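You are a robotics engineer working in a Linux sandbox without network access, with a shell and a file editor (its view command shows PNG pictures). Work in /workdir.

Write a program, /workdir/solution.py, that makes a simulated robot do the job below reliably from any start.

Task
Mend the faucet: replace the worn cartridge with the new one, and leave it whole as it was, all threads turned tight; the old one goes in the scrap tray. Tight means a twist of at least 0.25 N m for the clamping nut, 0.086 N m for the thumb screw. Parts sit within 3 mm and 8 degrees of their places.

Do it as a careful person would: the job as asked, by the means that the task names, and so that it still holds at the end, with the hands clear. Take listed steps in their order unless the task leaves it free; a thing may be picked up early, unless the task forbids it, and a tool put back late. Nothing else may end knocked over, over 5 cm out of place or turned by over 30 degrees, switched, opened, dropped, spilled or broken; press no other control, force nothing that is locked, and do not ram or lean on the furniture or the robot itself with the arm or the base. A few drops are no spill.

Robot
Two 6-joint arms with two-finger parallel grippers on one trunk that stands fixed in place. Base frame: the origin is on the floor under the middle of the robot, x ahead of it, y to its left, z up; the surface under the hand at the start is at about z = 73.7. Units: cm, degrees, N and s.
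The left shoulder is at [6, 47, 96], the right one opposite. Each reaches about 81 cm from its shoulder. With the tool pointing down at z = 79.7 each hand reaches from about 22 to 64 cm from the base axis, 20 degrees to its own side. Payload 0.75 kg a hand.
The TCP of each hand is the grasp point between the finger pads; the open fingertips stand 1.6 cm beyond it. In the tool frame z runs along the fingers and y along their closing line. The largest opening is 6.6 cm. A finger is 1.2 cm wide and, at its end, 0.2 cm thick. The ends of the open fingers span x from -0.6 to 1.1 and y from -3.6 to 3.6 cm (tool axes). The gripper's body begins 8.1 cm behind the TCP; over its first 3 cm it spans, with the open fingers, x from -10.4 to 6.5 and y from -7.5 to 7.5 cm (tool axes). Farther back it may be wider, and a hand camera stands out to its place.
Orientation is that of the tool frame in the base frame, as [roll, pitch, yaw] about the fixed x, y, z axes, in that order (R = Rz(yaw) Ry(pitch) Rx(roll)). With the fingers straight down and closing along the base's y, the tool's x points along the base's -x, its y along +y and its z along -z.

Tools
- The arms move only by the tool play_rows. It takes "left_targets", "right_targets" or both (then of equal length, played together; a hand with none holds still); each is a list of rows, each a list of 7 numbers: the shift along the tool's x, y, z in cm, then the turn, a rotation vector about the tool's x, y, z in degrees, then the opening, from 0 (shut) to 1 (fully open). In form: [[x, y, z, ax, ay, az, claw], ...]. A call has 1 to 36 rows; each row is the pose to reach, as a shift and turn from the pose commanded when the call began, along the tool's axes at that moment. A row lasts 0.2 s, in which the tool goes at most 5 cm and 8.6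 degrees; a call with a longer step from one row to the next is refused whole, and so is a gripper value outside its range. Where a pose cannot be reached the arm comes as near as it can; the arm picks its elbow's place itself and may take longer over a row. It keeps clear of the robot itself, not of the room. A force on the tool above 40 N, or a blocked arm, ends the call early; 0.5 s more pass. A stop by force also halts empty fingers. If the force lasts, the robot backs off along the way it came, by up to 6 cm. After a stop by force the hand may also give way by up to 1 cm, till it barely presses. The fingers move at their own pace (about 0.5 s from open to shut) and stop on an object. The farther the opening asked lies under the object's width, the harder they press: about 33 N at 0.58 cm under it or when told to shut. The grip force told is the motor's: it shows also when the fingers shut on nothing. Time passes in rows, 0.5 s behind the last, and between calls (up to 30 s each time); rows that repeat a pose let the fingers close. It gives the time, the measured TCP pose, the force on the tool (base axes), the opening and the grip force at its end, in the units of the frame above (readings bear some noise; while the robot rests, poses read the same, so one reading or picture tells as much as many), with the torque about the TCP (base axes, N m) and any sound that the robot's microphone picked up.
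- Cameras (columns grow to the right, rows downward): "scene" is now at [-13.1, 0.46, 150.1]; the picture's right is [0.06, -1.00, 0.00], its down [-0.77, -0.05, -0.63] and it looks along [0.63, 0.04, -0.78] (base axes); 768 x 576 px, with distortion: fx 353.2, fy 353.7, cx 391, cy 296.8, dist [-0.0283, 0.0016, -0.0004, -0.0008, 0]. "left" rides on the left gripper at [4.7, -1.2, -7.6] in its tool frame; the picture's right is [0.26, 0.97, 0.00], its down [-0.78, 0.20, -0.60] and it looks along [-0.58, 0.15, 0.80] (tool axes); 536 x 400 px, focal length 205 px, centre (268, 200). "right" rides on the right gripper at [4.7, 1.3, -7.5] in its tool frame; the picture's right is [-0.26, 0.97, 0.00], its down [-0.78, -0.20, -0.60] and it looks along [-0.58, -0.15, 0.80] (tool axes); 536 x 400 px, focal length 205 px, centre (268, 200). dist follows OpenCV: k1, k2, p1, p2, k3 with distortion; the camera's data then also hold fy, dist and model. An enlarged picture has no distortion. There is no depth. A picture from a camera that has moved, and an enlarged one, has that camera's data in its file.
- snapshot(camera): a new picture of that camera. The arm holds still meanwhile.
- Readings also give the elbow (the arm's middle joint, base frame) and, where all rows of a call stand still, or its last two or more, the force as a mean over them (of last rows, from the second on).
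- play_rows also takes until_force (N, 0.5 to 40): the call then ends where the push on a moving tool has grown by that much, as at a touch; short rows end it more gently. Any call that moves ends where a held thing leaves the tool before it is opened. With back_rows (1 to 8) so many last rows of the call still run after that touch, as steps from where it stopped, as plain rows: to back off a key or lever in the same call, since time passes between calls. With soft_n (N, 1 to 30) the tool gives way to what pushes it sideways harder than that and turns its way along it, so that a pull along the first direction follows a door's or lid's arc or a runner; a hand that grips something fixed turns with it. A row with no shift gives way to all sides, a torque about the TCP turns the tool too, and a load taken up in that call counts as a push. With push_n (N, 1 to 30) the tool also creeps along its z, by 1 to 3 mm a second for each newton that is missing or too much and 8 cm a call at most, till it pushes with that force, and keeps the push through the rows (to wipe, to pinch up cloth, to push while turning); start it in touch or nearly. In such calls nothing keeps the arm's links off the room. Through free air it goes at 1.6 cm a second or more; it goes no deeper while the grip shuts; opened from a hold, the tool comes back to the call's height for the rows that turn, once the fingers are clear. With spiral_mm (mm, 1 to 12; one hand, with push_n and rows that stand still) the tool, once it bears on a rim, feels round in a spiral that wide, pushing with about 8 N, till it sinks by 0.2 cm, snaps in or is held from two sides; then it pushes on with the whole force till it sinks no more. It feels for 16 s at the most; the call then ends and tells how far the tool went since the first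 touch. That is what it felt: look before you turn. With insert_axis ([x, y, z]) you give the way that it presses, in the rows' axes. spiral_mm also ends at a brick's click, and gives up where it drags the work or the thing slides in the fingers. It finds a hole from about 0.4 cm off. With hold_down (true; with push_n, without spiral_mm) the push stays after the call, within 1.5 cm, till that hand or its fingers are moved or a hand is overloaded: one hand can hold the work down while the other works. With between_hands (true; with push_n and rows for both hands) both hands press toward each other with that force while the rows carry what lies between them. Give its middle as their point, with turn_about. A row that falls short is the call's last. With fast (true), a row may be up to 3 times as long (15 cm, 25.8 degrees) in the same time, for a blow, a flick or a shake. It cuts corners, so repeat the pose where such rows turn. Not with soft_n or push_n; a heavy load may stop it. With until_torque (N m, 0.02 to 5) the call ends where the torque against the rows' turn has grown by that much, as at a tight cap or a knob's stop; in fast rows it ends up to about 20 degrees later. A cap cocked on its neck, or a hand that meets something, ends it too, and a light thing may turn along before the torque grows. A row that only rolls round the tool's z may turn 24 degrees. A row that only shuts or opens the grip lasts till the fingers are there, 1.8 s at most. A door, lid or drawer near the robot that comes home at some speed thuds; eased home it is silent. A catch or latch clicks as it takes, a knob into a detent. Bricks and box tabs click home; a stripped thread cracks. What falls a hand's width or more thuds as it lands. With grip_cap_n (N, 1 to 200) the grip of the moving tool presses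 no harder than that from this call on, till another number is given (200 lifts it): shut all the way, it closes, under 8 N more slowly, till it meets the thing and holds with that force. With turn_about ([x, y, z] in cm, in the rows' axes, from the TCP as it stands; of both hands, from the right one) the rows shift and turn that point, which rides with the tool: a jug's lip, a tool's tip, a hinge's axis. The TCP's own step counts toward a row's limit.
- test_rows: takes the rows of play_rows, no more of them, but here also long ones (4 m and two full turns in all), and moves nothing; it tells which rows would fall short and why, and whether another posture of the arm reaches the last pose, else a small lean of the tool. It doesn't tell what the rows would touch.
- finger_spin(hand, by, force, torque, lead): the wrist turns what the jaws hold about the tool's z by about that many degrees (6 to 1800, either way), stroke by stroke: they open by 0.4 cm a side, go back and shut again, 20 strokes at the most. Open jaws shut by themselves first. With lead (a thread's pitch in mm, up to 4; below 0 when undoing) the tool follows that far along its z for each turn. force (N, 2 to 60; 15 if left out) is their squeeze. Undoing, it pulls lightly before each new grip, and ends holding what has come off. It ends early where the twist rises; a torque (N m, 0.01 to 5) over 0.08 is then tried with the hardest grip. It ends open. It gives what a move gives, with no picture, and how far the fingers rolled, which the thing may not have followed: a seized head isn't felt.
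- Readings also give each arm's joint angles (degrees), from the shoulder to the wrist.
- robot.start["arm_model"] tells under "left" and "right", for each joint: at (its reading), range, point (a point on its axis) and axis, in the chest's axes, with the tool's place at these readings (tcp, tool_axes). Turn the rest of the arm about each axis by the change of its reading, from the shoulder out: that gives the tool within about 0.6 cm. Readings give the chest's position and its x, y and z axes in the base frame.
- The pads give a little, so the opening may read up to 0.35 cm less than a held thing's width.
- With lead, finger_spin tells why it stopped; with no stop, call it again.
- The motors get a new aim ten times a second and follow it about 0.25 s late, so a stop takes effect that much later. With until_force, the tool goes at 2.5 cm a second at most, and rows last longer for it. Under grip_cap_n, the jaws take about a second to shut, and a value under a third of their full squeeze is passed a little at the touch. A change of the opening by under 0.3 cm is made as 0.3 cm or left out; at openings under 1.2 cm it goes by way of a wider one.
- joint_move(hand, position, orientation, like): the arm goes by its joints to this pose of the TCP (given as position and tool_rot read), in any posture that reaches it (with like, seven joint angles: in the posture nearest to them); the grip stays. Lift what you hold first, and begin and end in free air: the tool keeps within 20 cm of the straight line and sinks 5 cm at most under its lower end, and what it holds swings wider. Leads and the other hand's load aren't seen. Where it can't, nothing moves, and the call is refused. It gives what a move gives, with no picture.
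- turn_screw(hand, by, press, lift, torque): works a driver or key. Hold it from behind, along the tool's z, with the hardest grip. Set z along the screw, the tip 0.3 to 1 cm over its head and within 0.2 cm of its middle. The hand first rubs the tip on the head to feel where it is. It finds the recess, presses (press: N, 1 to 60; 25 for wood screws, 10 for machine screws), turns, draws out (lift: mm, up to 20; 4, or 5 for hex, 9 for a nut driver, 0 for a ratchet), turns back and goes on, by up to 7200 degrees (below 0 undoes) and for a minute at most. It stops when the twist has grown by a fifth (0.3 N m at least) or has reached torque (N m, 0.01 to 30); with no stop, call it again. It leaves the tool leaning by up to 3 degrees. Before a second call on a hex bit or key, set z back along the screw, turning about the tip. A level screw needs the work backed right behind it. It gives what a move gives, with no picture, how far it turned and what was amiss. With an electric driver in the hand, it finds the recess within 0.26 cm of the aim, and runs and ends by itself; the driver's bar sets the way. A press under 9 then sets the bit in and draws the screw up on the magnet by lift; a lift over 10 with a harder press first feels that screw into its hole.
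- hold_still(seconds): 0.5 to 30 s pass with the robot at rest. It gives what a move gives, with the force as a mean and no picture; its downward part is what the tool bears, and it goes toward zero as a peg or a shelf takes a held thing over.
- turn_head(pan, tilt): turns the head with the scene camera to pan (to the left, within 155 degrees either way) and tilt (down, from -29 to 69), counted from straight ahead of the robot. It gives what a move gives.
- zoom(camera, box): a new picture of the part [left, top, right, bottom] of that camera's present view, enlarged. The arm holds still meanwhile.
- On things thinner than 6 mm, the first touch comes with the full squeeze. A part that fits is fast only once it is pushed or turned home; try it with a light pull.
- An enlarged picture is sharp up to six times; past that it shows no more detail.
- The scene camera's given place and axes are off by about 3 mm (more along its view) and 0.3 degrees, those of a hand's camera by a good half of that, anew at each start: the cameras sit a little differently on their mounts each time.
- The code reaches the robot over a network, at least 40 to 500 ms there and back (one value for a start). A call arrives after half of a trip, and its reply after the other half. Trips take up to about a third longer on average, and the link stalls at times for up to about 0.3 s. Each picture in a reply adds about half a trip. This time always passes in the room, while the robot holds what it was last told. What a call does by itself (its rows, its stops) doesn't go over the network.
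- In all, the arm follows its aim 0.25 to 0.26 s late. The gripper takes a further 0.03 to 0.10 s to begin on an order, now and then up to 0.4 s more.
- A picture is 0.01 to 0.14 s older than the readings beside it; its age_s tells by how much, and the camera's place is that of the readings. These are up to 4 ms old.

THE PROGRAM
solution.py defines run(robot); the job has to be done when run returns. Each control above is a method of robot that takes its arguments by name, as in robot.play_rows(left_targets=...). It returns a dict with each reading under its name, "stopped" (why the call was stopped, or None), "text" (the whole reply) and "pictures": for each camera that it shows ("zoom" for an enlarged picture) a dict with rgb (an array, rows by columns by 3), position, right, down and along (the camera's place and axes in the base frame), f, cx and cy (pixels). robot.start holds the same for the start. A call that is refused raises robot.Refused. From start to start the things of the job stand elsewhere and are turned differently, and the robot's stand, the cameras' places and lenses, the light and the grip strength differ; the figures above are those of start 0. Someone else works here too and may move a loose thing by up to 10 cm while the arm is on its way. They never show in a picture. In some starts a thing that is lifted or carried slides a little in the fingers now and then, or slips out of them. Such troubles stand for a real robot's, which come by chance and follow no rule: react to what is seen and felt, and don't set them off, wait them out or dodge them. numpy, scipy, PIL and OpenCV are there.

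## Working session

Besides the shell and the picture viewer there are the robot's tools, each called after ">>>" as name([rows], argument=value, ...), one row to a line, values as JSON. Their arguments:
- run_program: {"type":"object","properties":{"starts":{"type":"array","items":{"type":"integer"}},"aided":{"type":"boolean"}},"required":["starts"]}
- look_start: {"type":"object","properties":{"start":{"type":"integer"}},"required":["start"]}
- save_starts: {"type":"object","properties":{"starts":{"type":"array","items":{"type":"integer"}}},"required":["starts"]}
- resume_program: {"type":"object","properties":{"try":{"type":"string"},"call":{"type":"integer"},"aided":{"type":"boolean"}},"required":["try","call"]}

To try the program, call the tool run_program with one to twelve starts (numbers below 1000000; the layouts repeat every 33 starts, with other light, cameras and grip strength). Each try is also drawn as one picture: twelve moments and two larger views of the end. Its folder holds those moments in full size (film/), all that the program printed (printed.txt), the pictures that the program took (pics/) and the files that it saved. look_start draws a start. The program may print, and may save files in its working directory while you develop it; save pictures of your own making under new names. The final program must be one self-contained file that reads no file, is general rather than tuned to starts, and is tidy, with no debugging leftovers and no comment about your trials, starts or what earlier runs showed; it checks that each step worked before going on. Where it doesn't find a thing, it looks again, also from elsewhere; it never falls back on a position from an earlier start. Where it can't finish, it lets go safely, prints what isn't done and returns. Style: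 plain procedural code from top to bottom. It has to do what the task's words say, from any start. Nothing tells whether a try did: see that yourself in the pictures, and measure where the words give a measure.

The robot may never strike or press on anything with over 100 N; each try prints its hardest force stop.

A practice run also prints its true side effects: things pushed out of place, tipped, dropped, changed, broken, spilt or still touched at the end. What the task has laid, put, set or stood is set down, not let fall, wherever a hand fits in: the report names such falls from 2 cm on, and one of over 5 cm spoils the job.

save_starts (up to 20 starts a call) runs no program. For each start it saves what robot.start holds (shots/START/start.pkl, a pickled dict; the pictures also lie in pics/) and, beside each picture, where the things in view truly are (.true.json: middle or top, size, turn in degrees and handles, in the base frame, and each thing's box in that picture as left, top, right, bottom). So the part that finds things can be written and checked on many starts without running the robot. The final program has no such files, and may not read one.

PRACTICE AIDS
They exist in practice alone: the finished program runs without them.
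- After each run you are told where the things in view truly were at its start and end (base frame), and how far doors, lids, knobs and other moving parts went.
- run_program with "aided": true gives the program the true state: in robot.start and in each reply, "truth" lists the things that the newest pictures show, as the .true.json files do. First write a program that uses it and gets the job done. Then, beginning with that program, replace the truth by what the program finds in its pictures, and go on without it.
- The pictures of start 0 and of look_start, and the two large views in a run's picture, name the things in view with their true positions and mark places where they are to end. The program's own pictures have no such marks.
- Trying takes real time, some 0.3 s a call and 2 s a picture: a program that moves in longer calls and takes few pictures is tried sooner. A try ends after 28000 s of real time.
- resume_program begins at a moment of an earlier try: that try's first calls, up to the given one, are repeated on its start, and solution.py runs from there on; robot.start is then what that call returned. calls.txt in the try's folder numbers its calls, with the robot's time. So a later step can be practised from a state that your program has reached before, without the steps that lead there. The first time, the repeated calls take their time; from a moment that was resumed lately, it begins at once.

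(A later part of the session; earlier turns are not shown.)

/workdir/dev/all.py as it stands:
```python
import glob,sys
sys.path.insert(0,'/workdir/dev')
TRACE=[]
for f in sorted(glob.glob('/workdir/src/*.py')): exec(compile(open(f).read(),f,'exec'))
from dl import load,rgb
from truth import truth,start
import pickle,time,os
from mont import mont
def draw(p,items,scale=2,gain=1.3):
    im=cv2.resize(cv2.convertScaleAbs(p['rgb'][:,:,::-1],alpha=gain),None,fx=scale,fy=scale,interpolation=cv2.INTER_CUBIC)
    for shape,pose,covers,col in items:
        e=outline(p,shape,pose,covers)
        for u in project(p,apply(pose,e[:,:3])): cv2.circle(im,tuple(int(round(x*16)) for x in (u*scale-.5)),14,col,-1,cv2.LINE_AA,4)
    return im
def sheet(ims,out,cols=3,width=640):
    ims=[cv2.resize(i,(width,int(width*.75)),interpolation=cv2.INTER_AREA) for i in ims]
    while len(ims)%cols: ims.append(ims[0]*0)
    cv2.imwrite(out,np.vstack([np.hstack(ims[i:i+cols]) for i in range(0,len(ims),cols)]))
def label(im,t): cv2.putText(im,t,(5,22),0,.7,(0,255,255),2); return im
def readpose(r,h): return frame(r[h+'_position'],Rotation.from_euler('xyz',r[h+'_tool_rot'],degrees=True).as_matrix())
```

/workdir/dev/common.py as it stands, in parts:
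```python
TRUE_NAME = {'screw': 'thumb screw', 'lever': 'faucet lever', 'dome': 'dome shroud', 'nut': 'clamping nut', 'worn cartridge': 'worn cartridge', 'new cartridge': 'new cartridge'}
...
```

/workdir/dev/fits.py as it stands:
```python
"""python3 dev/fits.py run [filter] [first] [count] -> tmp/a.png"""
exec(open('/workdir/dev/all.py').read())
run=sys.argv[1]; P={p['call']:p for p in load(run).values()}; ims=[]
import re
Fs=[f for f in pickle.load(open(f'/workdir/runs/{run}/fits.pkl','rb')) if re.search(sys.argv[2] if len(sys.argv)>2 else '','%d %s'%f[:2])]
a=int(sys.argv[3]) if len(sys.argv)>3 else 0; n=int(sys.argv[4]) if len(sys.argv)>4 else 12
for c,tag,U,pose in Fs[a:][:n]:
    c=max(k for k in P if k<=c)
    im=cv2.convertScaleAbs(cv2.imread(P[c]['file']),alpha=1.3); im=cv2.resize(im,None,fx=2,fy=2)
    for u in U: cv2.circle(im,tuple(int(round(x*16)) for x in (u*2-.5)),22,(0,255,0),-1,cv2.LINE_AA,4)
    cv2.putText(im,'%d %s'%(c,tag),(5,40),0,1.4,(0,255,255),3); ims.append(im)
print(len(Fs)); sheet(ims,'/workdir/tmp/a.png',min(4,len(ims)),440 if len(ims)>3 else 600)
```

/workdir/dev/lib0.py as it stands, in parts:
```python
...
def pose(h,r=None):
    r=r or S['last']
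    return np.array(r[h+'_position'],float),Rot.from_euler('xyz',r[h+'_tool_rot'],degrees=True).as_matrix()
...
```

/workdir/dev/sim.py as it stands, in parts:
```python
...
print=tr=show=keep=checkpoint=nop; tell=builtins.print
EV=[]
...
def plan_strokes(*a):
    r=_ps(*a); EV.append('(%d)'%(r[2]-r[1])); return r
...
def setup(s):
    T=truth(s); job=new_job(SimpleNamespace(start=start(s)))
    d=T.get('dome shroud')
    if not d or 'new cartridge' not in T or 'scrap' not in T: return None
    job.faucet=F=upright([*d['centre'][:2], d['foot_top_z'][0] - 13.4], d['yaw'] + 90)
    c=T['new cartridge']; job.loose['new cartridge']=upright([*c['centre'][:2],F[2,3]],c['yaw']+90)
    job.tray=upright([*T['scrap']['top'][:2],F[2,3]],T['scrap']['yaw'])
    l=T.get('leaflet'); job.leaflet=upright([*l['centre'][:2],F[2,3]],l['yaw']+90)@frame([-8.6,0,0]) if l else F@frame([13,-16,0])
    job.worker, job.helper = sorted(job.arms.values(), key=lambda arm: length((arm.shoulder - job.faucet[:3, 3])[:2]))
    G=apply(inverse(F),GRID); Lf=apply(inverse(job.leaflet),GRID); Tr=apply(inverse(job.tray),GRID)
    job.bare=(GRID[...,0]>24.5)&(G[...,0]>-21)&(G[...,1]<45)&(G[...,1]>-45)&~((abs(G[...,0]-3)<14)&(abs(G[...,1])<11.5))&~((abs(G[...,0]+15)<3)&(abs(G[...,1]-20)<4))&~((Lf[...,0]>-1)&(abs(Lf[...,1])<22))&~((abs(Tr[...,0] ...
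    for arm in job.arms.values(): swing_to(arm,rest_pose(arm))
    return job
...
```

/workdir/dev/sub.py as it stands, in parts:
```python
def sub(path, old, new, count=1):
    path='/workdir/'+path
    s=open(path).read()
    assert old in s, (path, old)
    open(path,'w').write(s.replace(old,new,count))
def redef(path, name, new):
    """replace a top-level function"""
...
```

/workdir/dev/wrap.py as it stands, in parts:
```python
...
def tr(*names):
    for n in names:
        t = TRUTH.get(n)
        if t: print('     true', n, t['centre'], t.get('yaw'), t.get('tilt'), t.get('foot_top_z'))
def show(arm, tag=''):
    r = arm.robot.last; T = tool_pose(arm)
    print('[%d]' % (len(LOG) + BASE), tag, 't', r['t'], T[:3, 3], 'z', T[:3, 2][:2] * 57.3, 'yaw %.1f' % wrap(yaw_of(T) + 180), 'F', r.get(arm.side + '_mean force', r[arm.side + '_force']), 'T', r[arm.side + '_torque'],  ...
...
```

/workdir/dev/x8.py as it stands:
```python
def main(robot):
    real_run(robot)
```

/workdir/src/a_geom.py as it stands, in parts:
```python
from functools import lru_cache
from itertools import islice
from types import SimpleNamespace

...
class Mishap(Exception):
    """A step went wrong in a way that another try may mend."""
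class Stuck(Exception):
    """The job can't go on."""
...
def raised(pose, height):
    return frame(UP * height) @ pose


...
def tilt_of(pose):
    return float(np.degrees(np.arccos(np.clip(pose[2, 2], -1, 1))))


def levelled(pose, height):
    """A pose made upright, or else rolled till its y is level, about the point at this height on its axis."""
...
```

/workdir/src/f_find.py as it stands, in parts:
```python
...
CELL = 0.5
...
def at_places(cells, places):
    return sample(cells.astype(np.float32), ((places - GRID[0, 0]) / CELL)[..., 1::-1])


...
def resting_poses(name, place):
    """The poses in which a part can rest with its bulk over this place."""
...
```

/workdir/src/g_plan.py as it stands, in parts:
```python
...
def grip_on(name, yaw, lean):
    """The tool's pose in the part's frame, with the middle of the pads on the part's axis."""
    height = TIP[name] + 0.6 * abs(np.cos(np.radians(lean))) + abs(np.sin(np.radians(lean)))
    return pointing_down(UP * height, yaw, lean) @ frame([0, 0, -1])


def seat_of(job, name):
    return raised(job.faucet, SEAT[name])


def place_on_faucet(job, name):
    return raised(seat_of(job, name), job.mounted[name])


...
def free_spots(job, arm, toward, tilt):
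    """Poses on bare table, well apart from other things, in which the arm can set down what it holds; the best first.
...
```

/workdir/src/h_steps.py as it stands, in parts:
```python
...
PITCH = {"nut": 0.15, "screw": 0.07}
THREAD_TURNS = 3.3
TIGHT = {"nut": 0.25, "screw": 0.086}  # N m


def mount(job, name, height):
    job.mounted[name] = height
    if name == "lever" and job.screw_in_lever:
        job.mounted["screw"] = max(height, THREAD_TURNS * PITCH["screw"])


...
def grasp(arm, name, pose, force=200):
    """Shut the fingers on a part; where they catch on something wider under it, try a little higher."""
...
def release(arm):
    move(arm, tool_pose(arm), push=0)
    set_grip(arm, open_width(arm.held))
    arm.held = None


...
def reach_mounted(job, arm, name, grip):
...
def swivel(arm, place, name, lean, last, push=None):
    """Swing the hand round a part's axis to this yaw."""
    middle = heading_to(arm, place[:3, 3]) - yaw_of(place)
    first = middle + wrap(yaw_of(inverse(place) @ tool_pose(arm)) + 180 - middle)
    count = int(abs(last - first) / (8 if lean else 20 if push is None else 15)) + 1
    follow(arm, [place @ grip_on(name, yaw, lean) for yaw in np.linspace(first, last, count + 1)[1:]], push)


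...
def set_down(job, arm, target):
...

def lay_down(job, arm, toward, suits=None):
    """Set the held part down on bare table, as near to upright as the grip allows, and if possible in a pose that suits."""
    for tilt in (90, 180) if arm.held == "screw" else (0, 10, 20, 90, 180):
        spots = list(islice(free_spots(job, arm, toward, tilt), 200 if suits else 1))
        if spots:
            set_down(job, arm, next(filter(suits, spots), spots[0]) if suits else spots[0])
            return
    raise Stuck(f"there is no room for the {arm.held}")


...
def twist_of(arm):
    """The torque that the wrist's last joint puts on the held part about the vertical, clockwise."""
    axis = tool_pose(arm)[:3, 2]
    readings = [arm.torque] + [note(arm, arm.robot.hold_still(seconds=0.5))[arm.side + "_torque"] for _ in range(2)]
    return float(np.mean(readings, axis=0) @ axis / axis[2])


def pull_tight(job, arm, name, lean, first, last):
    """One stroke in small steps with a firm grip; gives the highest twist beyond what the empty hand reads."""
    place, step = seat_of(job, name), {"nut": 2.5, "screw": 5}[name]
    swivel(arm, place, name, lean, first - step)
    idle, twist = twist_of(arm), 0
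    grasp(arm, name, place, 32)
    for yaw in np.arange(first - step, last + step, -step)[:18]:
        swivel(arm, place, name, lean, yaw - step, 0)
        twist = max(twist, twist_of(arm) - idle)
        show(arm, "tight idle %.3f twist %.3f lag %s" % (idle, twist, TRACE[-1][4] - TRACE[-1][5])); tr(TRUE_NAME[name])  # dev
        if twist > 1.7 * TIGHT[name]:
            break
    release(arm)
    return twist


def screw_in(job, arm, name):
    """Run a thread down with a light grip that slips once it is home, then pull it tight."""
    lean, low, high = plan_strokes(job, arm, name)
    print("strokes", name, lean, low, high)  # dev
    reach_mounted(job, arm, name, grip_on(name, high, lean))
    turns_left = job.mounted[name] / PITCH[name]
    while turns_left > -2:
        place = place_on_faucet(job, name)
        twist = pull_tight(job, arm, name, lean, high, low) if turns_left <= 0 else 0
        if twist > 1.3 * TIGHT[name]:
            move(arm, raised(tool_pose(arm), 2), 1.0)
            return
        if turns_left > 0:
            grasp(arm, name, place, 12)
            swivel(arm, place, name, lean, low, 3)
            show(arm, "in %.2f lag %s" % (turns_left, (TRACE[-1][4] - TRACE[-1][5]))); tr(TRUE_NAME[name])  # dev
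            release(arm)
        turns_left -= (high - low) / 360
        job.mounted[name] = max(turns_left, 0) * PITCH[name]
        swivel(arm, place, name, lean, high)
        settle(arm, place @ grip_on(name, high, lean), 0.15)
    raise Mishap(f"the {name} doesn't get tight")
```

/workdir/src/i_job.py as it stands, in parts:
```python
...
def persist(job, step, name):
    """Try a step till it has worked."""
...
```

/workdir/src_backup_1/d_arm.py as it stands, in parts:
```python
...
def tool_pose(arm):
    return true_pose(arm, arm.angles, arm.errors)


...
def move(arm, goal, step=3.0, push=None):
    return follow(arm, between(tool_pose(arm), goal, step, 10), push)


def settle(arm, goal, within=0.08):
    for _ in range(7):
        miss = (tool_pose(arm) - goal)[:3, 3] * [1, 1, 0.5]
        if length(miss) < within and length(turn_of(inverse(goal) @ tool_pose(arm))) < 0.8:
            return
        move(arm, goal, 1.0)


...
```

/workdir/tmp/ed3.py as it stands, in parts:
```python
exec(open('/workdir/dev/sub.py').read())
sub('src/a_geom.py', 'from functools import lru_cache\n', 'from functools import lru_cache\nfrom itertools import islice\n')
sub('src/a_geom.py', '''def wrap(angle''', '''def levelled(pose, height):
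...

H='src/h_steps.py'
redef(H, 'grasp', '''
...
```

```bash
cd /workdir && cat > tmp/ed4.py <<'EOF'
exec(open('/workdir/dev/sub.py').read())
sub('src/a_geom.py', 'from itertools import islice\n', '')
H='src/h_steps.py'
redef(H, 'lay_down', '''
def lay_down(job, arm, toward, suits=lambda spot: True):
    """Set the held part down on bare table, as near to upright as the grip allows, and if possible in a pose that suits."""
    for tilt in (90, 180) if arm.held == "screw" else (0, 10, 20, 90, 180):
        spots = free_spots(job, arm, toward, tilt)
        for first in spots:
            set_down(job, arm, first if suits(first) else next(filter(suits, spots), first))
            return
    raise Stuck(f"there is no room for the {arm.held}")
''')
redef(H, 'pull_tight', '''
def pull_tight(job, arm, name, lean, first, last):
    """One stroke in small steps, with a grip that slips at about twice the twist asked for; tells whether that twist was felt."""
    place, (step, force) = seat_of(job, name), {"nut": (2.5, 28), "screw": (5, 32)}[name]
    swivel(arm, place, name, lean, first - step)
    idle, twist = twist_of(arm), 0
    grasp(arm, name, place, force)
    for yaw in np.arange(first - step, last + step, -step)[:16]:
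        swivel(arm, place, name, lean, yaw - step, 0)
        twist = max(twist, twist_of(arm) - idle)
        show(arm, "tight idle %.3f twist %.3f lag %s" % (idle, twist, TRACE[-1][4] - TRACE[-1][5])); tr(TRUE_NAME[name])  # dev
        if twist > 1.8 * TIGHT[name] and lean < FEELING_LEAN:
            break
    release(arm)
    return twist > 1.3 * TIGHT[name]
''')
redef(H, 'screw_in', '''
def screw_in(job, arm, name):
    """Run a thread down with a light grip that slips once it is home, then pull it tight."""
    lean, low, high = plan_strokes(job, arm, name)
    print("strokes", name, lean, low, high)  # dev
    reach_mounted(job, arm, name, grip_on(name, high, lean))
    turns_left = job.mounted[name] / PITCH[name] + (0 if lean < FEELING_LEAN else 0.2)
    while turns_left > -2:
        place = place_on_faucet(job, name)
        if turns_left > 0:
            grasp(arm, name, place, 12)
            swivel(arm, place, name, lean, low, 3)
            show(arm, "in %.2f lag %s" % (turns_left, (TRACE[-1][4] - TRACE[-1][5]))); tr(TRUE_NAME[name])  # dev
            release(arm)
        elif pull_tight(job, arm, name, lean, high, low) or (lean >= FEELING_LEAN and turns_left < -0.25):
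            move(arm, raised(tool_pose(arm), 2), 1.0)
            return
        turns_left -= (high - low) / 360
        job.mounted[name] = max(turns_left, 0) * PITCH[name]
        swivel(arm, place, name, lean, high)
        settle(arm, place @ grip_on(name, high, lean), 0.15)
    raise Mishap(f"the {name} doesn't get tight")
''')
sub(H, '''TIGHT = {"nut": 0.25, "screw": 0.086}  # N m
''', '''TIGHT = {"nut": 0.25, "screw": 0.086}  # N m
FEELING_LEAN = 15  # when the hand leans more, the joints' friction blurs the twist that it feels, and the slipping grip has to set it
''')
EOF
python3 tmp/ed4.py && python3 dev/mk.py dev/x8.py && timeout 550 python3 dev/sim.py 19 24
cat > tmp/d2.py <<'EOF'
import sys; sys.argv=sys.argv[:1]
__name__='x'
exec(open('/workdir/dev/sim.py').read())
rng=np.random.default_rng(0)
for k in range(14):
    s=int(rng.choice([0,2,5,7,10,25])); job=setup(s); name=['new cartridge','nut','dome'][k%3]
    job.mounted={}; job.loose={}
    for arm in job.arms.values(): arm.sightings=[0,0,0]
    while True:
        p=np.array([rng.uniform(26,55),rng.uniform(-10,45),job.faucet[2,3]])
        if at_places(ndimage.distance_transform_edt(job.bare)*CELL,p[None])[0]>4: break
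    R=[r for r in resting_poses(name,p) if tilt_of(r)>30]; pose=levelled(R[-1] if k>9 else R[rng.integers(len(R))],2); job.loose[name]=pose
    EV.clear(); t0=time.time(); tell=nop
    try: persist(job,install,name)
    except Stuck as e: EV.append('STUCK %s'%e)
    builtins.print(s,name,p[:2].round(),pose[:3,2].round(1),' '.join(EV),'%.0fs'%(time.time()-t0))
EOF
timeout 450 python3 tmp/d2.py
```

```text
19 49 (180) scr:L0 lev:L0 @42,30 dom:L0 @52,34 (180) nut:L0 @33,36 wor:L0 @27,-6 wor:R0 @39,-22 new:L10 nut:L0 dom:L0 lev:L0 33s
24 50 (180) scr:L0 lev:L0 @44,30 dom:L0 @54,34 (180) nut:L0 @33,35 wor:L0 @28,-4 wor:R0 @43,-22 new:L10 nut:L0 dom:L0 lev:L0 19sTraceback (most recent call last):
  File "/workdir/src/i_job.py", line 136, in persist
    if step(job, name):
       ~~~~^^^^^^^^^^^
  File "/workdir/src/i_job.py", line 100, in install
    if name not in job.mounted and not deliver(job, name, [job.worker], put_on):
                                       ~~~~~~~^^^^^^^^^^^^^^^^^^^^^^^^^^^^^^^^^
  File "/workdir/src/i_job.py", line 47, in deliver
    arm = fetch(job, name, arms, goals)
  File "/workdir/src/i_job.py", line 40, in fetch
    raise Mishap(f"the {name} had fallen over")
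x.Mishap: the new cartridge had fallen over

During handling of the above exception, another exception occurred:

Traceback (most recent call last):
  File "/workdir/tmp/d2.py", line 14, in <module>
    try: persist(job,install,name)
         ~~~~~~~^^^^^^^^^^^^^^^^^^
  File "/workdir/src/i_job.py", line 138, in persist
    except (Mishap, job.robot.Refused) as mishap:
                    ^^^^^^^^^^^^^^^^^
AttributeError: 'types.SimpleNamespace' object has no attribute 'Refused'
```

```bash
cd /workdir && sed -i 's/SimpleNamespace(start=start(s))/SimpleNamespace(start=start(s),Refused=OSError)/' dev/sim.py && timeout 550 python3 tmp/d2.py
```

```text
25 new cartridge [53. 35.] [ 0.3 -1.   0. ] new:L10 @56,36 t20 new:L0 4s
10 nut [51. 20.] [1. 0. 0.] nut:L15 @46,28 t20 nut:L10 3s
0 dome [37. 45.] [-0.3  1.   0. ] dom:L45 @46,34 dom:L0 1s
10 new cartridge [46. 26.] [ 0.7 -0.7  0. ] new:L20 @48,28 t10 new:L10 2s
25 nut [37. -3.] [-0.3 -1.   0. ] nut:R30 @48,-6 t20 nut:L25 1s
7 dome [40. 39.] [-0. -1.  0.] dom:L20 @46,40 t20 dom:L0 4s
0 new cartridge [50. 33.] [-0.9 -0.5  0. ] new:L15 @46,34 t20 new:L0 3s
2 nut [39. 34.] [0.3 1.  0. ] nut:L45 @46,28 nut:L0 0s
10 dome [55. 42.] [0.3 1.  0. ] dom:L45 @46,28 dom:L10 0s
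0 new cartridge [41. 33.] [-0. -1.  0.] new:L5 @46,34 t90 new:L30 @54,32 new:L0 5s
0 nut [47. 29.] [ 0.  0. -1.] nut:L35 @50,34 t90 nut:L25 @46,34 t20 nut:L0 5s
5 dome [53. -4.] [ 0.  0. -1.] dom:R35 @36,-6 t180 dom:L40 @45,35 t180 dom:L40 @46,36 t90 dom:L30 @45,35 t20 dom:L0 11s
0 new cartridge [53. 43.] [ 1.  -0.3  0. ] new:L20 @51,35 t10 new:L0 2s
10 nut [54. 43.] [ 0.  0. -1.] nut:L35 @46,28 t90 nut:L25 @46,28 t20 nut:L10 4s
```

>>> run_program(starts=[7,25,48,1,3,6,8,9,11,12,13,14], aided=true)

```text
start 7: the program ran to its end; ended at 732 s after 443 calls; force stops 0; side effects: none; picture: runs/032_start7/film.png
truly, at the start (base frame, cm): new cartridge middle [34.1, 4.7, 76.6], turned 155.0 degrees; faucet lever middle [34.9, 18.9, 92.1], turned -87.0 degrees; dome shroud middle [38.2, 19.1, 88.5], turned -87.0 degrees; thumb screw middle [38.2, 19.1, 93.1], turned -87.0 degrees; scrap top [37.8, -13.0, 73.7], turned 3.0 degrees; scrap tray middle [37.8, -13.0, 74.7], turned 3.0 degrees; drilled block middle [22.3, 38.3, 74.4], turned -87.0 degrees; leaflet middle [64.5, -2.3, 86.6], turned -85.0 degrees
truly, at the end (base frame, cm): faucet lever middle [34.9, 18.9, 92.1], turned -88.0 degrees; dome shroud middle [38.2, 19.1, 88.5], turned -104.0 degrees; thumb screw middle [38.2, 19.1, 93.1], turned 68.0 degrees; worn cartridge middle [39.0, -13.2, 77.0], turned -66.0 degrees; scrap top [37.8, -13.0, 73.7], turned 3.0 degrees; drilled block middle [22.3, 38.3, 74.4], turned -87.0 degrees; dehumidifier switch middle [48.7, -41.5, 72.6], turned to -0.0 degrees (shut 0.0, open 50.0)
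truly, parts that move: dehumidifier switch turns from 0 (shut) to 50 (open) degrees: -0 at the start, -0 to -0 on the way, -0 at the end
calls 443 pictures 69 real 821 s

start 25: the program ran to its end; ended at 816 s after 467 calls; force stops 0; side effects: none; picture: runs/032_start25/film.png
truly, at the start (base frame, cm): new cartridge middle [22.5, 9.4, 76.8], turned -124.0 degrees; faucet lever middle [36.2, 16.9, 92.3], turned -91.0 degrees; dome shroud middle [39.6, 16.8, 88.7], turned -91.0 degrees; thumb screw middle [39.6, 16.8, 93.3], turned -91.0 degrees; scrap top [37.1, -15.1, 73.9], turned -1.0 degrees; scrap tray middle [37.1, -15.1, 74.9], turned -1.0 degrees; drilled block middle [24.9, 37.1, 74.6], turned -91.0 degrees; leaflet middle [63.4, -4.2, 86.8], turned -90.0 degrees
truly, at the end (base frame, cm): faucet lever middle [36.2, 16.8, 92.3], turned -90.0 degrees; dome shroud middle [39.6, 16.8, 88.7], turned -64.0 degrees; thumb screw middle [39.6, 16.8, 93.3], turned 74.0 degrees; worn cartridge middle [37.7, -15.4, 77.2], turned -71.0 degrees; scrap top [37.1, -15.1, 73.9], turned -1.0 degrees; drilled block middle [24.9, 37.1, 74.6], turned -91.0 degrees; dehumidifier switch middle [46.0, -44.3, 72.8], turned to -0.0 degrees (shut 0.0, open 50.0)
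truly, parts that move: dehumidifier switch turns from 0 (shut) to 50 (open) degrees: -0 at the start, -0 to -0 on the way, -0 at the end
calls 467 pictures 74 real 900 s

start 48: the program ran to its end; ended at 1232 s after 743 calls; force stops 1, the hardest at 41 N; side effects: none; picture: runs/032_start48/film.png
truly, at the start (base frame, cm): new cartridge middle [48.9, -7.7, 78.0], turned -68.0 degrees; faucet lever middle [52.4, 8.0, 93.4], turned -121.0 degrees; dome shroud middle [55.3, 6.3, 89.8], turned -121.0 degrees; thumb screw middle [55.3, 6.3, 94.4], turned -121.0 degrees; scrap top [36.3, -15.3, 75.1], turned 27.0 degrees; scrap tray middle [36.3, -15.3, 76.1], turned 27.0 degrees; leaflet middle [61.0, -24.6, 88.0], turned -134.0 degrees
truly, at the end (base frame, cm): faucet lever middle [52.3, 7.9, 93.4], turned -119.0 degrees; dome shroud middle [55.3, 6.3, 89.8], turned -118.0 degrees; thumb screw middle [55.3, 6.3, 94.4], turned 69.0 degrees; worn cartridge middle [36.5, -15.2, 78.4], turned -144.0 degrees; scrap top [36.3, -15.3, 75.1], turned 27.0 degrees; dehumidifier switch middle [30.4, -49.9, 73.9], turned to -0.0 degrees (shut 0.0, open 50.0); drilled block middle [52.6, 31.1, 75.8], turned -121.0 degrees
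truly, parts that move: dehumidifier switch turns from 0 (shut) to 50 (open) degrees: -0 at the start, -0 to -0 on the way, -0 at the end; humidity dial turns from 0 (shut) to 180 (open) degrees: 0 at the start, 0 to 0 on the way, 0 at the end
calls 743 pictures 76 real 1311 s

start 1: the program ran to its end; ended at 680 s after 476 calls; force stops 0; side effects: none; picture: runs/032_start1/film.png
truly, at the start (base frame, cm): new cartridge middle [30.9, -7.0, 77.4], turned 45.0 degrees; faucet lever middle [35.3, 15.8, 92.8], turned -90.0 degrees; dome shroud middle [38.6, 15.8, 89.3], turned -90.0 degrees; thumb screw middle [38.6, 15.8, 93.8], turned -90.0 degrees; scrap top [36.5, -16.2, 74.5], turned 0.0 degrees; scrap tray middle [36.5, -16.2, 75.5], turned 0.0 degrees; drilled block middle [23.8, 35.9, 75.2], turned -90.0 degrees; leaflet middle [62.1, 6.1, 87.4], turned -93.0 degrees
truly, at the end (base frame, cm): new cartridge middle [38.7, 15.8, 90.0], turned 91.0 degrees; faucet lever middle [35.4, 15.8, 92.8], turned -90.0 degrees; clamping nut middle [38.6, 15.8, 89.0], turned -6.0 degrees; dome shroud middle [38.6, 15.8, 89.3], turned -108.0 degrees; thumb screw middle [38.6, 15.8, 94.0], turned 85.0 degrees; worn cartridge middle [36.8, -16.6, 77.8], turned -151.0 degrees; scrap top [36.5, -16.2, 74.5], turned 0.0 degrees; drilled block middle [23.8, 35.9, 75.2], turned -90.0 degrees; dehumidifier switch middle [45.7, -45.2, 73.3], turned to -0.0 degrees (shut 0.0, open 50.0)
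truly, parts that move: dehumidifier switch turns from 0 (shut) to 50 (open) degrees: -0 at the start, -0 to -0 on the way, -0 at the end
[381] MISHAP the screw isn't on the faucet
[406] MISHAP the screw is no longer where it was
[422] MISHAP the screw lies out of reach
[428] MISHAP the screw lies out of reach
[434] MISHAP the screw lies out of reach
[440] MISHAP the screw lies out of reach
[446] MISHAP the screw lies out of reach
[452] MISHAP the screw lies out of reach
[458] MISHAP the screw lies out of reach
[464] MISHAP the screw lies out of reach
[470] MISHAP the screw lies out of reach
[476] MISHAP the screw lies out of reach
STUCK too many tries failed
calls 476 pictures 135 real 789 s

start 3: the program ran to its end; ended at 1006 s after 528 calls; force stops 0; side effects: none; picture: runs/032_start3/film.png
truly, at the start (base frame, cm): new cartridge middle [27.0, -1.5, 76.4], turned 69.0 degrees; faucet lever middle [36.6, 14.0, 91.9], turned -47.0 degrees; dome shroud middle [39.1, 16.3, 88.3], turned -47.0 degrees; thumb screw middle [39.1, 16.3, 92.9], turned -47.0 degrees; scrap top [59.3, -8.6, 73.5], turned 43.0 degrees; leaflet middle [64.6, 18.7, 86.4], turned -57.0 degrees
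truly, at the end (base frame, cm): faucet lever middle [36.6, 14.1, 91.9], turned -48.0 degrees; dome shroud middle [39.1, 16.3, 88.3], turned -62.0 degrees; thumb screw middle [39.1, 16.3, 92.9], turned 96.0 degrees; worn cartridge middle [60.2, -8.4, 76.9], turned 35.0 degrees; scrap top [59.3, -8.6, 73.5], turned 43.0 degrees
truly, parts that move: dehumidifier switch turns from 0 (shut) to 50 (open) degrees: -0 at the start, -0 to -0 on the way, -0 at the end
[249] MISHAP the nut is no longer where it was
calls 528 pictures 85 real 1089 s

start 6: the program ran to its end; ended at 867 s after 468 calls; force stops 0; side effects: none; picture: runs/032_start6/film.png
truly, at the start (base frame, cm): new cartridge middle [40.0, -0.8, 76.4], turned 153.0 degrees; faucet lever middle [43.0, 11.1, 91.9], turned -104.0 degrees; dome shroud middle [46.2, 10.2, 88.3], turned -104.0 degrees; thumb screw middle [46.2, 10.2, 92.8], turned -104.0 degrees; scrap top [33.8, -13.8, 73.5], turned -52.0 degrees; drilled block middle [36.7, 33.3, 74.2], turned -104.0 degrees; scrap tray middle [33.8, -13.8, 74.5], turned -52.0 degrees
truly, at the end (base frame, cm): faucet lever middle [43.0, 11.0, 91.9], turned -103.0 degrees; dome shroud middle [46.2, 10.2, 88.3], turned -167.0 degrees; thumb screw middle [46.2, 10.2, 92.8], turned 76.0 degrees; worn cartridge middle [33.9, -14.4, 76.8], turned -160.0 degrees; scrap top [33.8, -13.8, 73.5], turned -52.0 degrees; dehumidifier switch middle [38.3, -50.7, 72.3], turned to -0.0 degrees (shut 0.0, open 50.0); drilled block middle [36.7, 33.3, 74.2], turned -104.0 degrees
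truly, parts that move: dehumidifier switch turns from 0 (shut) to 50 (open) degrees: -0 at the start, -0 to -0 on the way, -0 at the end
calls 468 pictures 71 real 962 s

start 8: the program ran to its end; ended at 752 s after 456 calls; force stops 0; side effects: none; picture: runs/032_start8/film.png
truly, at the start (base frame, cm): new cartridge middle [46.6, -4.0, 78.1], turned -115.0 degrees; faucet lever middle [38.4, 14.8, 93.6], turned -95.0 degrees; dome shroud middle [41.7, 14.5, 90.0], turned -95.0 degrees; thumb screw middle [41.7, 14.5, 94.6], turned -95.0 degrees; scrap top [36.7, -17.2, 75.2], turned -5.0 degrees; scrap tray middle [36.7, -17.2, 76.2], turned -5.0 degrees; drilled block middle [28.6, 35.8, 75.9], turned -95.0 degrees; leaflet middle [63.2, -9.5, 88.1], turned -97.0 degrees
truly, at the end (base frame, cm): faucet lever middle [38.3, 14.6, 93.6], turned -94.0 degrees; dome shroud middle [41.7, 14.5, 90.0], turned -172.0 degrees; thumb screw middle [41.7, 14.5, 94.6], turned 50.0 degrees; worn cartridge middle [36.9, -17.8, 78.5], turned -155.0 degrees; scrap top [36.7, -17.2, 75.2], turned -5.0 degrees; drilled block middle [28.6, 35.8, 75.9], turned -95.0 degrees; dehumidifier switch middle [43.3, -47.0, 74.1], turned to -0.0 degrees (shut 0.0, open 50.0); humidity dial middle [41.8, -69.9, 73.9], turned to 0.0 degrees (shut 0.0, open 180.0)
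truly, parts that move: dehumidifier switch turns from 0 (shut) to 50 (open) degrees: -0 at the start, -0 to -0 on the way, -0 at the end; humidity dial turns from 0 (shut) to 180 (open) degrees: 0 at the start, 0 to 0 on the way, 0 at the end
[303] MISHAP the dome is no longer where it was
calls 456 pictures 73 real 846 s

start 9: the program ran to its end; ended at 827 s after 478 calls; force stops 1, the hardest at 41 N; side effects: none; picture: runs/032_start9/film.png
truly, at the start (base frame, cm): new cartridge middle [41.6, 0.9, 76.7], turned -126.0 degrees; faucet lever middle [38.1, 15.0, 92.1], turned -87.0 degrees; dome shroud middle [41.4, 15.1, 88.5], turned -87.0 degrees; thumb screw middle [41.4, 15.1, 93.1], turned -87.0 degrees; scrap top [41.0, -16.9, 73.8], turned 3.0 degrees; scrap tray middle [41.0, -16.9, 74.8], turned 3.0 degrees; drilled block middle [25.5, 34.4, 74.5], turned -87.0 degrees
truly, at the end (base frame, cm): faucet lever middle [38.1, 15.0, 92.1], turned -88.0 degrees; dome shroud middle [41.4, 15.1, 88.5], turned -60.0 degrees; thumb screw middle [41.4, 15.1, 93.1], turned 86.0 degrees; worn cartridge middle [41.8, -16.7, 77.1], turned -84.0 degrees; scrap top [41.0, -16.9, 73.8], turned 3.0 degrees; drilled block middle [25.5, 34.4, 74.5], turned -87.0 degrees; dehumidifier switch middle [51.9, -45.4, 72.6], turned to -0.0 degrees (shut 0.0, open 50.0)
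truly, parts that move: dehumidifier switch turns from 0 (shut) to 50 (open) degrees: -0 at the start, -0 to -0 on the way, -0 at the end
calls 478 pictures 83 real 895 s

start 11: the program ran to its end; ended at 781 s after 508 calls; force stops 0; side effects: none; picture: runs/032_start11/film.png
truly, at the start (base frame, cm): new cartridge middle [43.6, -4.9, 78.2], turned 54.0 degrees; faucet lever middle [37.2, 12.5, 93.6], turned -89.0 degrees; dome shroud middle [40.5, 12.6, 90.0], turned -89.0 degrees; thumb screw middle [40.5, 12.6, 94.6], turned -89.0 degrees; scrap top [39.0, -19.4, 75.3], turned 1.0 degrees; scrap tray middle [39.0, -19.4, 76.3], turned 1.0 degrees; drilled block middle [25.2, 32.4, 76.0], turned -89.0 degrees; leaflet middle [62.8, -5.3, 88.1], turned -102.0 degrees
truly, at the end (base frame, cm): faucet lever middle [37.1, 12.4, 93.6], turned -87.0 degrees; dome shroud middle [40.5, 12.6, 90.0], turned -127.0 degrees; thumb screw middle [40.5, 12.6, 94.6], turned -94.0 degrees; worn cartridge middle [39.4, -19.8, 78.6], turned -10.0 degrees; scrap top [39.0, -19.4, 75.3], turned 1.0 degrees; drilled block middle [25.2, 32.4, 76.0], turned -89.0 degrees
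truly, parts that move: dehumidifier switch turns from 0 (shut) to 50 (open) degrees: -0 at the start, -0 to -0 on the way, -0 at the end
calls 508 pictures 81 real 866 s

start 12: the program ran to its end; ended at 908 s after 508 calls; force stops 0; side effects: none; picture: runs/032_start12/film.png
truly, at the start (base frame, cm): new cartridge middle [47.5, -0.9, 78.0], turned -134.0 degrees; faucet lever middle [44.9, 19.4, 93.5], turned -92.0 degrees; dome shroud middle [48.2, 19.3, 89.9], turned -92.0 degrees; thumb screw middle [48.2, 19.3, 94.5], turned -92.0 degrees; scrap top [45.2, -12.6, 75.1], turned -2.0 degrees; scrap tray middle [45.2, -12.6, 76.1], turned -2.0 degrees; drilled block middle [33.8, 39.8, 75.8], turned -92.0 degrees
truly, at the end (base frame, cm): faucet lever middle [44.9, 19.4, 93.5], turned -92.0 degrees; dome shroud middle [48.2, 19.3, 89.9], turned -135.0 degrees; thumb screw middle [48.2, 19.3, 94.5], turned 80.0 degrees; worn cartridge middle [45.5, -12.7, 78.4], turned -15.0 degrees; scrap top [45.2, -12.6, 75.1], turned -2.0 degrees; drilled block middle [33.8, 39.8, 75.8], turned -92.0 degrees
truly, parts that move: dehumidifier switch turns from 0 (shut) to 50 (open) degrees: -0 at the start, -0 to -0 on the way, -0 at the end
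[248] MISHAP the nut is no longer where it was
calls 508 pictures 85 real 950 s

start 13: the program ran to its end; ended at 985 s after 487 calls; force stops 1, the hardest at 41 N; side effects: none; picture: runs/032_start13/film.png
truly, at the start (base frame, cm): new cartridge middle [36.1, 0.1, 76.8], turned -124.0 degrees; faucet lever middle [34.6, 13.5, 92.2], turned -94.0 degrees; dome shroud middle [37.9, 13.3, 88.6], turned -94.0 degrees; thumb screw middle [37.9, 13.3, 93.2], turned -94.0 degrees; scrap top [33.8, -18.5, 73.9], turned -4.0 degrees; scrap tray middle [33.8, -18.5, 74.9], turned -4.0 degrees; drilled block middle [24.2, 34.2, 74.6], turned -94.0 degrees; leaflet middle [63.7, -3.2, 86.7], turned -88.0 degrees
truly, at the end (base frame, cm): faucet lever middle [34.6, 13.6, 92.2], turned -95.0 degrees; dome shroud middle [37.9, 13.3, 88.6], turned -110.0 degrees; thumb screw middle [37.9, 13.3, 93.2], turned 56.0 degrees; worn cartridge middle [34.5, -18.9, 77.2], turned -154.0 degrees; scrap top [33.8, -18.5, 73.9], turned -4.0 degrees; drilled block middle [24.2, 34.2, 74.6], turned -94.0 degrees; dehumidifier switch middle [41.4, -48.1, 72.7], turned to -0.0 degrees (shut 0.0, open 50.0)
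truly, parts that move: dehumidifier switch turns from 0 (shut) to 50 (open) degrees: -0 at the start, -0 to -0 on the way, -0 at the end
calls 487 pictures 72 real 1019 s

start 14: the program ran to its end; ended at 766 s after 470 calls; force stops 0; side effects: none; picture: runs/032_start14/film.png
truly, at the start (base frame, cm): new cartridge middle [31.8, 7.9, 76.4], turned 157.0 degrees; faucet lever middle [45.6, 18.2, 91.9], turned -100.0 degrees; dome shroud middle [48.9, 17.7, 88.3], turned -100.0 degrees; thumb screw middle [48.9, 17.7, 92.9], turned -100.0 degrees; scrap top [46.6, -3.3, 73.5], turned 142.0 degrees; scrap tray middle [46.6, -3.3, 74.5], turned 142.0 degrees; drilled block middle [37.7, 40.0, 74.2], turned -100.0 degrees
truly, at the end (base frame, cm): faucet lever middle [45.5, 18.2, 91.9], turned -100.0 degrees; dome shroud middle [48.9, 17.7, 88.3], turned -118.0 degrees; thumb screw middle [48.9, 17.7, 92.9], turned 80.0 degrees; worn cartridge middle [47.3, -3.9, 76.9], turned -144.0 degrees; scrap top [46.6, -3.3, 73.5], turned 142.0 degrees; drilled block middle [37.7, 40.0, 74.2], turned -100.0 degrees; dehumidifier switch middle [45.3, -43.7, 72.4], turned to -0.0 degrees (shut 0.0, open 50.0); humidity dial middle [41.8, -66.4, 72.2], turned to 0.0 degrees (shut 0.0, open 180.0)
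truly, parts that move: dehumidifier switch turns from 0 (shut) to 50 (open) degrees: -0 at the start, -0 to -0 on the way, -0 at the end; humidity dial turns from 0 (shut) to 180 (open) degrees: 0 at the start, 0 to 0 on the way, 0 at the end
[437] MISHAP the screw slipped out of the fingers
calls 470 pictures 70 real 843 s
```

```bash
cd /workdir; cat > dev/stats.py <<'EOF'
"""python3 dev/stats.py RUNPREFIX : supports and seat heights"""
import sys,glob,re,collections,numpy as np
D=collections.defaultdict(list)
for f in sorted(sum([glob.glob('/workdir/runs/%s_*/dev.txt'%a) for a in sys.argv[1:]],[])):
    for l in open(f):
        m=re.match(r'   (seat|hold|loose) ([a-z ]+) ([0-9.]+) \[([^\]]*)\]',l)
        if m:
            D[m[1]+' '+m[2]].append(float(m[3]))
            if m[1]=='seat': D['height '+m[2]].append(float(m[4].split()[2]))
        m=re.match(r'   sight (failed )?([0-9.]+)',l)
        if m: D['sight'].append(float(m[2]))
        m=re.match(r'   insert ([a-z ]+) (\d+)',l)
        if m: D['insert '+m[1]].append(int(m[2]))
        m=re.match(r'   match ([a-z ]+) ([0-9.]+)',l)
        if m and float(m[2])>.4: D['match '+m[1]].append(float(m[2]))
        m=re.match(r'set down .* over (\S+)',l)
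        if m: D['over'].append(round(float(m[1]),2))
        m=re.match(r'tray votes (\d+) (\d+)',l)
        if m: D['tray'].append(round(int(m[1])/(int(m[2])+1),2)); D['tray n'].append(int(m[2]))
        m=re.match(r'faucet \[([^\]]*)\]',l)
        if m: v=sorted(map(float,m[1].split())); D['faucet'].append(v[-1]); D['faucet margin'].append(round(v[-1]-v[-2],2))
        m=re.match(r'leaflet (\S+)',l)
        if m: D['leaflet'].append(float(m[1]))
for k,v in sorted(D.items()):
    v=sorted(v); print(k,len(v),*v[:4],'..',np.median(v).round(2),'..',*v[-3:])
EOF
python3 dev/stats.py 032; grep -h -B2 "play_rows stopped" runs/032_*/dev.txt | grep -v "true\|^--" | sed -E 's/ t [0-9.]+ / /; s/ z \[[^]]*\]//' | cut -c1-170; python3 dev/fits.py 032_start1 "^(37[5-9]|38[0-2]) seat" 0 3
```

```text
faucet 12 0.58 0.6 0.61 0.62 .. 0.62 .. 0.65 0.65 0.66
faucet margin 12 0.06 0.08 0.08 0.08 .. 0.1 .. 0.1 0.1 0.11
height dome 12 -0.15 -0.03 0.12 0.12 .. 0.13 .. 0.18 0.19 0.21
height lever 12 -0.04 0.04 0.13 0.14 .. 0.16 .. 0.19 0.19 0.23
height new cartridge 13 -0.01 0.08 0.08 0.1 .. 0.15 .. 0.18 0.19 0.22
height nut 24 -0.07 0.0 0.06 0.08 .. 0.25 .. 0.58 0.58 0.63
height screw 25 -0.14 -0.04 0.04 0.04 .. 0.17 .. 0.33 0.34 0.39
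hold dome 48 0.68 0.7 0.71 0.72 .. 0.76 .. 0.86 0.88 0.91
hold lever 48 0.54 0.6 0.6 0.63 .. 0.7 .. 0.74 0.75 0.77
hold new cartridge 26 0.52 0.53 0.54 0.55 .. 0.63 .. 0.66 0.66 0.66
hold nut 50 0.6 0.61 0.63 0.64 .. 0.69 .. 0.76 0.77 0.79
hold worn cartridge 32 0.5 0.51 0.53 0.54 .. 0.57 .. 0.62 0.62 0.63
insert dome 12 0 0 0 0 .. 0.0 .. 0 0 0
insert lever 12 0 0 0 0 .. 0.0 .. 0 0 0
insert new cartridge 12 0 0 0 0 .. 0.0 .. 0 0 0
insert nut 14 0 0 0 0 .. 0.0 .. 0 1 2
leaflet 12 0.76 0.76 0.83 0.84 .. 0.84 .. 0.86 0.88 0.91
loose dome 25 0.16 0.84 0.85 0.86 .. 0.87 .. 0.93 0.93 0.94
loose lever 24 0.66 0.66 0.66 0.66 .. 0.7 .. 0.74 0.75 0.77
loose new cartridge 26 0.57 0.61 0.62 0.62 .. 0.68 .. 0.7 0.7 0.72
loose nut 26 0.02 0.08 0.43 0.49 .. 0.68 .. 0.73 0.75 0.78
loose screw 2 0.14 0.47 .. 0.3 .. 0.14 0.47
loose worn cartridge 8 0.58 0.6 0.61 0.62 .. 0.64 .. 0.66 0.66 0.68
match dome 1 0.9 .. 0.9 .. 0.9
match new cartridge 12 0.61 0.64 0.66 0.66 .. 0.68 .. 0.71 0.72 0.75
match nut 2 0.72 0.74 .. 0.73 .. 0.72 0.74
match screw 13 0.44 0.5 0.5 0.5 .. 0.5 .. 0.51 0.51 0.85
match worn cartridge 16 0.56 0.59 0.62 0.63 .. 0.67 .. 0.68 0.72 0.72
over 53 -0.23 -0.16 -0.14 -0.12 .. 0.01 .. 0.25 0.26 0.3
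seat dome 12 0.65 0.65 0.67 0.68 .. 0.7 .. 0.75 0.76 0.76
seat lever 12 0.46 0.59 0.6 0.61 .. 0.65 .. 0.69 0.69 0.7
seat new cartridge 13 0.35 0.54 0.58 0.59 .. 0.63 .. 0.66 0.66 0.69
seat nut 24 0.53 0.55 0.57 0.58 .. 0.64 .. 0.68 0.68 0.68
seat screw 25 0.36 0.36 0.36 0.46 .. 0.53 .. 0.6 0.67 0.73
sight 138 0.56 0.58 0.58 0.59 .. 0.68 .. 0.76 0.76 0.76
tray 12 0.0 0.0 0.0 0.0 .. 0.0 .. 0.0 0.0 0.0
tray n 12 148 170 177 178 .. 207.0 .. 224 229 230
      down 5 12 [ 0.04 -0.07 -0.51] [-3.1, 4.5, 19.4] [37.9, 13.3, 88.6]
      down 5 16 [ 0.02 -0.05 -0.95] [-2.4, 3.5, 24.0] [37.9, 13.3, 88.6]
   [361] play_rows stopped in row 5 (left hand): the force on the tool passed its limit at 41 N (the readings []
[435] in 0.30 lag [-1.04 -0.9  -0.59 -0.41  0.48  0.48] [49.42 18.65 94.74] yaw -122.8 F [-1.2, 4.1, -0.3] T [-0.05, 0.14, 0.08] w 1.23 7.6
   [436] play_rows stopped in row 2 (left hand): the held thing left the tool; the commanded pose is now the  []
[490] tight idle -0.065 twist 0.688 lag [ 0.34  0.22 -1.78  0.14 -2.12  3.74] [54.02  6.43 90.24] yaw -28.3 F [-29.26, 21.79, 11.91] T [0.31, 0.3, 0.56] w 4.32 29.4
   [491] play_rows stopped in row 2 (left hand): the force on the tool passed its limit at 41 N (the readings []
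      down 5 12 [ 0.14 -0.04 -0.62] [-6.5, 4.5, 20.9] [41.4, 15.1, 88.5]
      down 5 16 [ 0.15 -0.06 -0.91] [-2.1, 2.1, 24.5] [41.4, 15.1, 88.5]
   [362] play_rows stopped in row 11 (left hand): the force on the tool passed its limit at 41 N (the reading []
2
```

View /workdir/tmp/a.png

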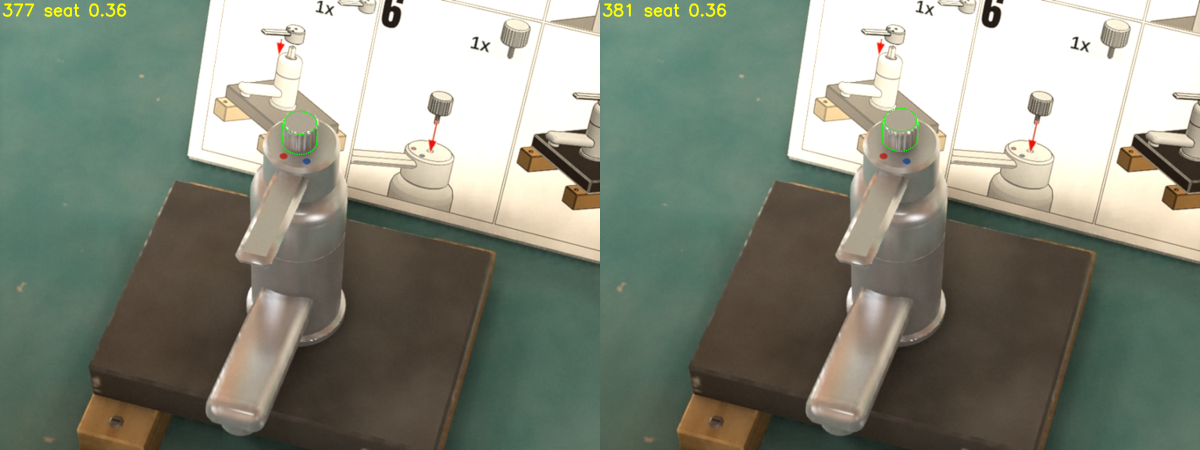

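```bash
cd /workdir && awk '/checkpoint.*tighten screw/{f=1} f' runs/032_start14/dev.txt | grep -v "true\|sight" | sed -E 's/ t [0-9.]+ / /; s/ T \[[^]]*\]//; s/lag \[[^]]*\]//' | cut -c1-130 | head -24; grep -c "heard: snap" runs/032_*/dev.txt | cut -d: -f2 | xargs; grep -h "heard" runs/032_*/dev.txt | sed -E 's/.*(heard[^]]*).*/\1/' | sort | uniq -c; for f in runs/032_*/dev.txt; do grep -E "tight idle|strokes" $f | tail -n +3 | awk '{if($1=="strokes"){printf "%s n%d | %s %s: ", t, n, $2,$3; n=0} else {t=$4" "$6; n++}} END{print t" n"n}'; done
```

```text
== checkpoint 392 tighten screw
strokes screw 0 -114 66
[399] grasp screw [48.88 17.77 94.73] z [-0.16  0.13] yaw 55.9 F [-1.81, 1.44, 0.9] w 1.69 10.1
[400] in 3.30  [48.85 17.73 94.76] z [-0.29  0.11] yaw -124.0 F [-7.8, 6.5, -8.4] w 1.69 9.9
[404] grasp screw [48.94 17.76 95.02] z [-0.13  0.36] yaw 56.1 F [8.48, -5.55, 0.77] w 1.69 9.5
[405] in 2.80  [48.82 17.65 94.97] z [ 0.01 -0.34] yaw -124.0 F [-6.5, 2.5, 0.1] w 1.69 9.9
[410] grasp screw [48.89 17.73 94.98] z [-0.21  0.05] yaw 56.3 F [1.3, -0.59, -1.54] w 1.69 10.0
[411] in 2.30  [48.86 17.71 94.93] z [0.07 0.1 ] yaw -124.2 F [-5.7, 3.6, -0.3] w 1.69 10.0
[416] grasp screw [48.87 17.72 94.7 ] z [-0.13 -0.  ] yaw 56.0 F [7.96, -5.33, 0.54] w 1.69 9.5
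[417] in 1.80  [48.88 17.77 94.68] z [-0.15  0.13] yaw -123.9 F [-8.3, 5.6, -2.5] w 1.69 9.8
[421] grasp screw [48.86 17.68 95.01] z [-0.18 -0.09] yaw 55.9 F [8.07, -5.69, 2.74] w 1.69 9.6
[422] in 1.30  [48.89 17.77 95.  ] z [ 0.12 -0.17] yaw -123.9 F [0.6, 0.2, 0.8] w 1.69 9.3
[426] grasp screw [48.89 17.82 94.77] z [-0.02  0.16] yaw 55.7 F [-9.94, 7.01, -1.07] w 1.69 9.7
[427] in 0.80  [48.85 17.66 94.72] z [-0.24  0.19] yaw -123.5 F [-11.6, 8.5, 0.9] w 1.69 9.4
[434] grasp screw [48.94 17.78 94.88] z [-0.1   0.22] yaw 55.9 F [7.13, -4.39, -0.33] w 1.69 10.1
[435] in 0.30  [49.42 18.65 94.74] z [0.26 0.22] yaw -122.8 F [-1.2, 4.1, -0.3] w 1.23 7.6
   [436] play_rows stopped in row 2 (left hand): the held thing left the tool; the commanded pose is now the  []
Trying again: the screw slipped out of the fingers
[437] MISHAP the screw slipped out of the fingers
== checkpoint 437 tighten screw
strokes screw 0 -114 66
[444] grasp screw [48.93 17.79 94.75] z [-0.02 -0.01] yaw 56.0 F [-3.64, 1.89, 0.67] w 1.69 9.9
[445] in 0.30  [48.82 17.6  94.78] z [-0.05  0.13] yaw -123.8 F [5.3, -3.8, 2.5] w 1.69 10.2
[452] grasp screw [48.88 17.74 94.79] z [-0.   0.2] yaw 51.1 F [9.24, -5.95, 4.38] w 1.65 32.9
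1 1 1 1 1 1 1 1 1 1 1 1
     12 heard: pop'
     12 heard: snap'
 n0 | nut 0: -0.040 0.560 n3
 n0 | nut 0: 0.057 0.509 n2 | screw 0: 0.017 0.180 n3
 n0 | nut 0: 0.017 0.480 n6 | screw 0: -0.014 0.250 n2
 n0 | nut 0: 0.050 0.481 n3 | screw 0: 0.021 0.177 n4
 n0 | nut 0: 0.050 0.524 n9 | screw 0: 0.050 0.524 n0 | screw 0: 0.003 0.174 n1
 n0 | nut 0: 0.010 0.545 n3 | screw 0: 0.071 0.159 n6
 n0 | nut 0: -0.009 0.516 n7 | screw 0: 0.026 0.160 n6
 n0 | nut 32: -0.065 0.793 n16 | screw 38: -0.067 0.244 n16
 n0 | nut 0: -0.003 0.472 n3 | screw 0: -0.011 0.191 n1
 n0 | nut 0: -0.024 0.626 n2 | screw 0: -0.003 0.210 n2
 n0 | nut 0: 0.014 0.549 n2 | screw 0: 0.003 0.167 n1
 n0 | nut 0: -0.033 0.639 n2 | screw 0: 0.003 0.207 n3
```

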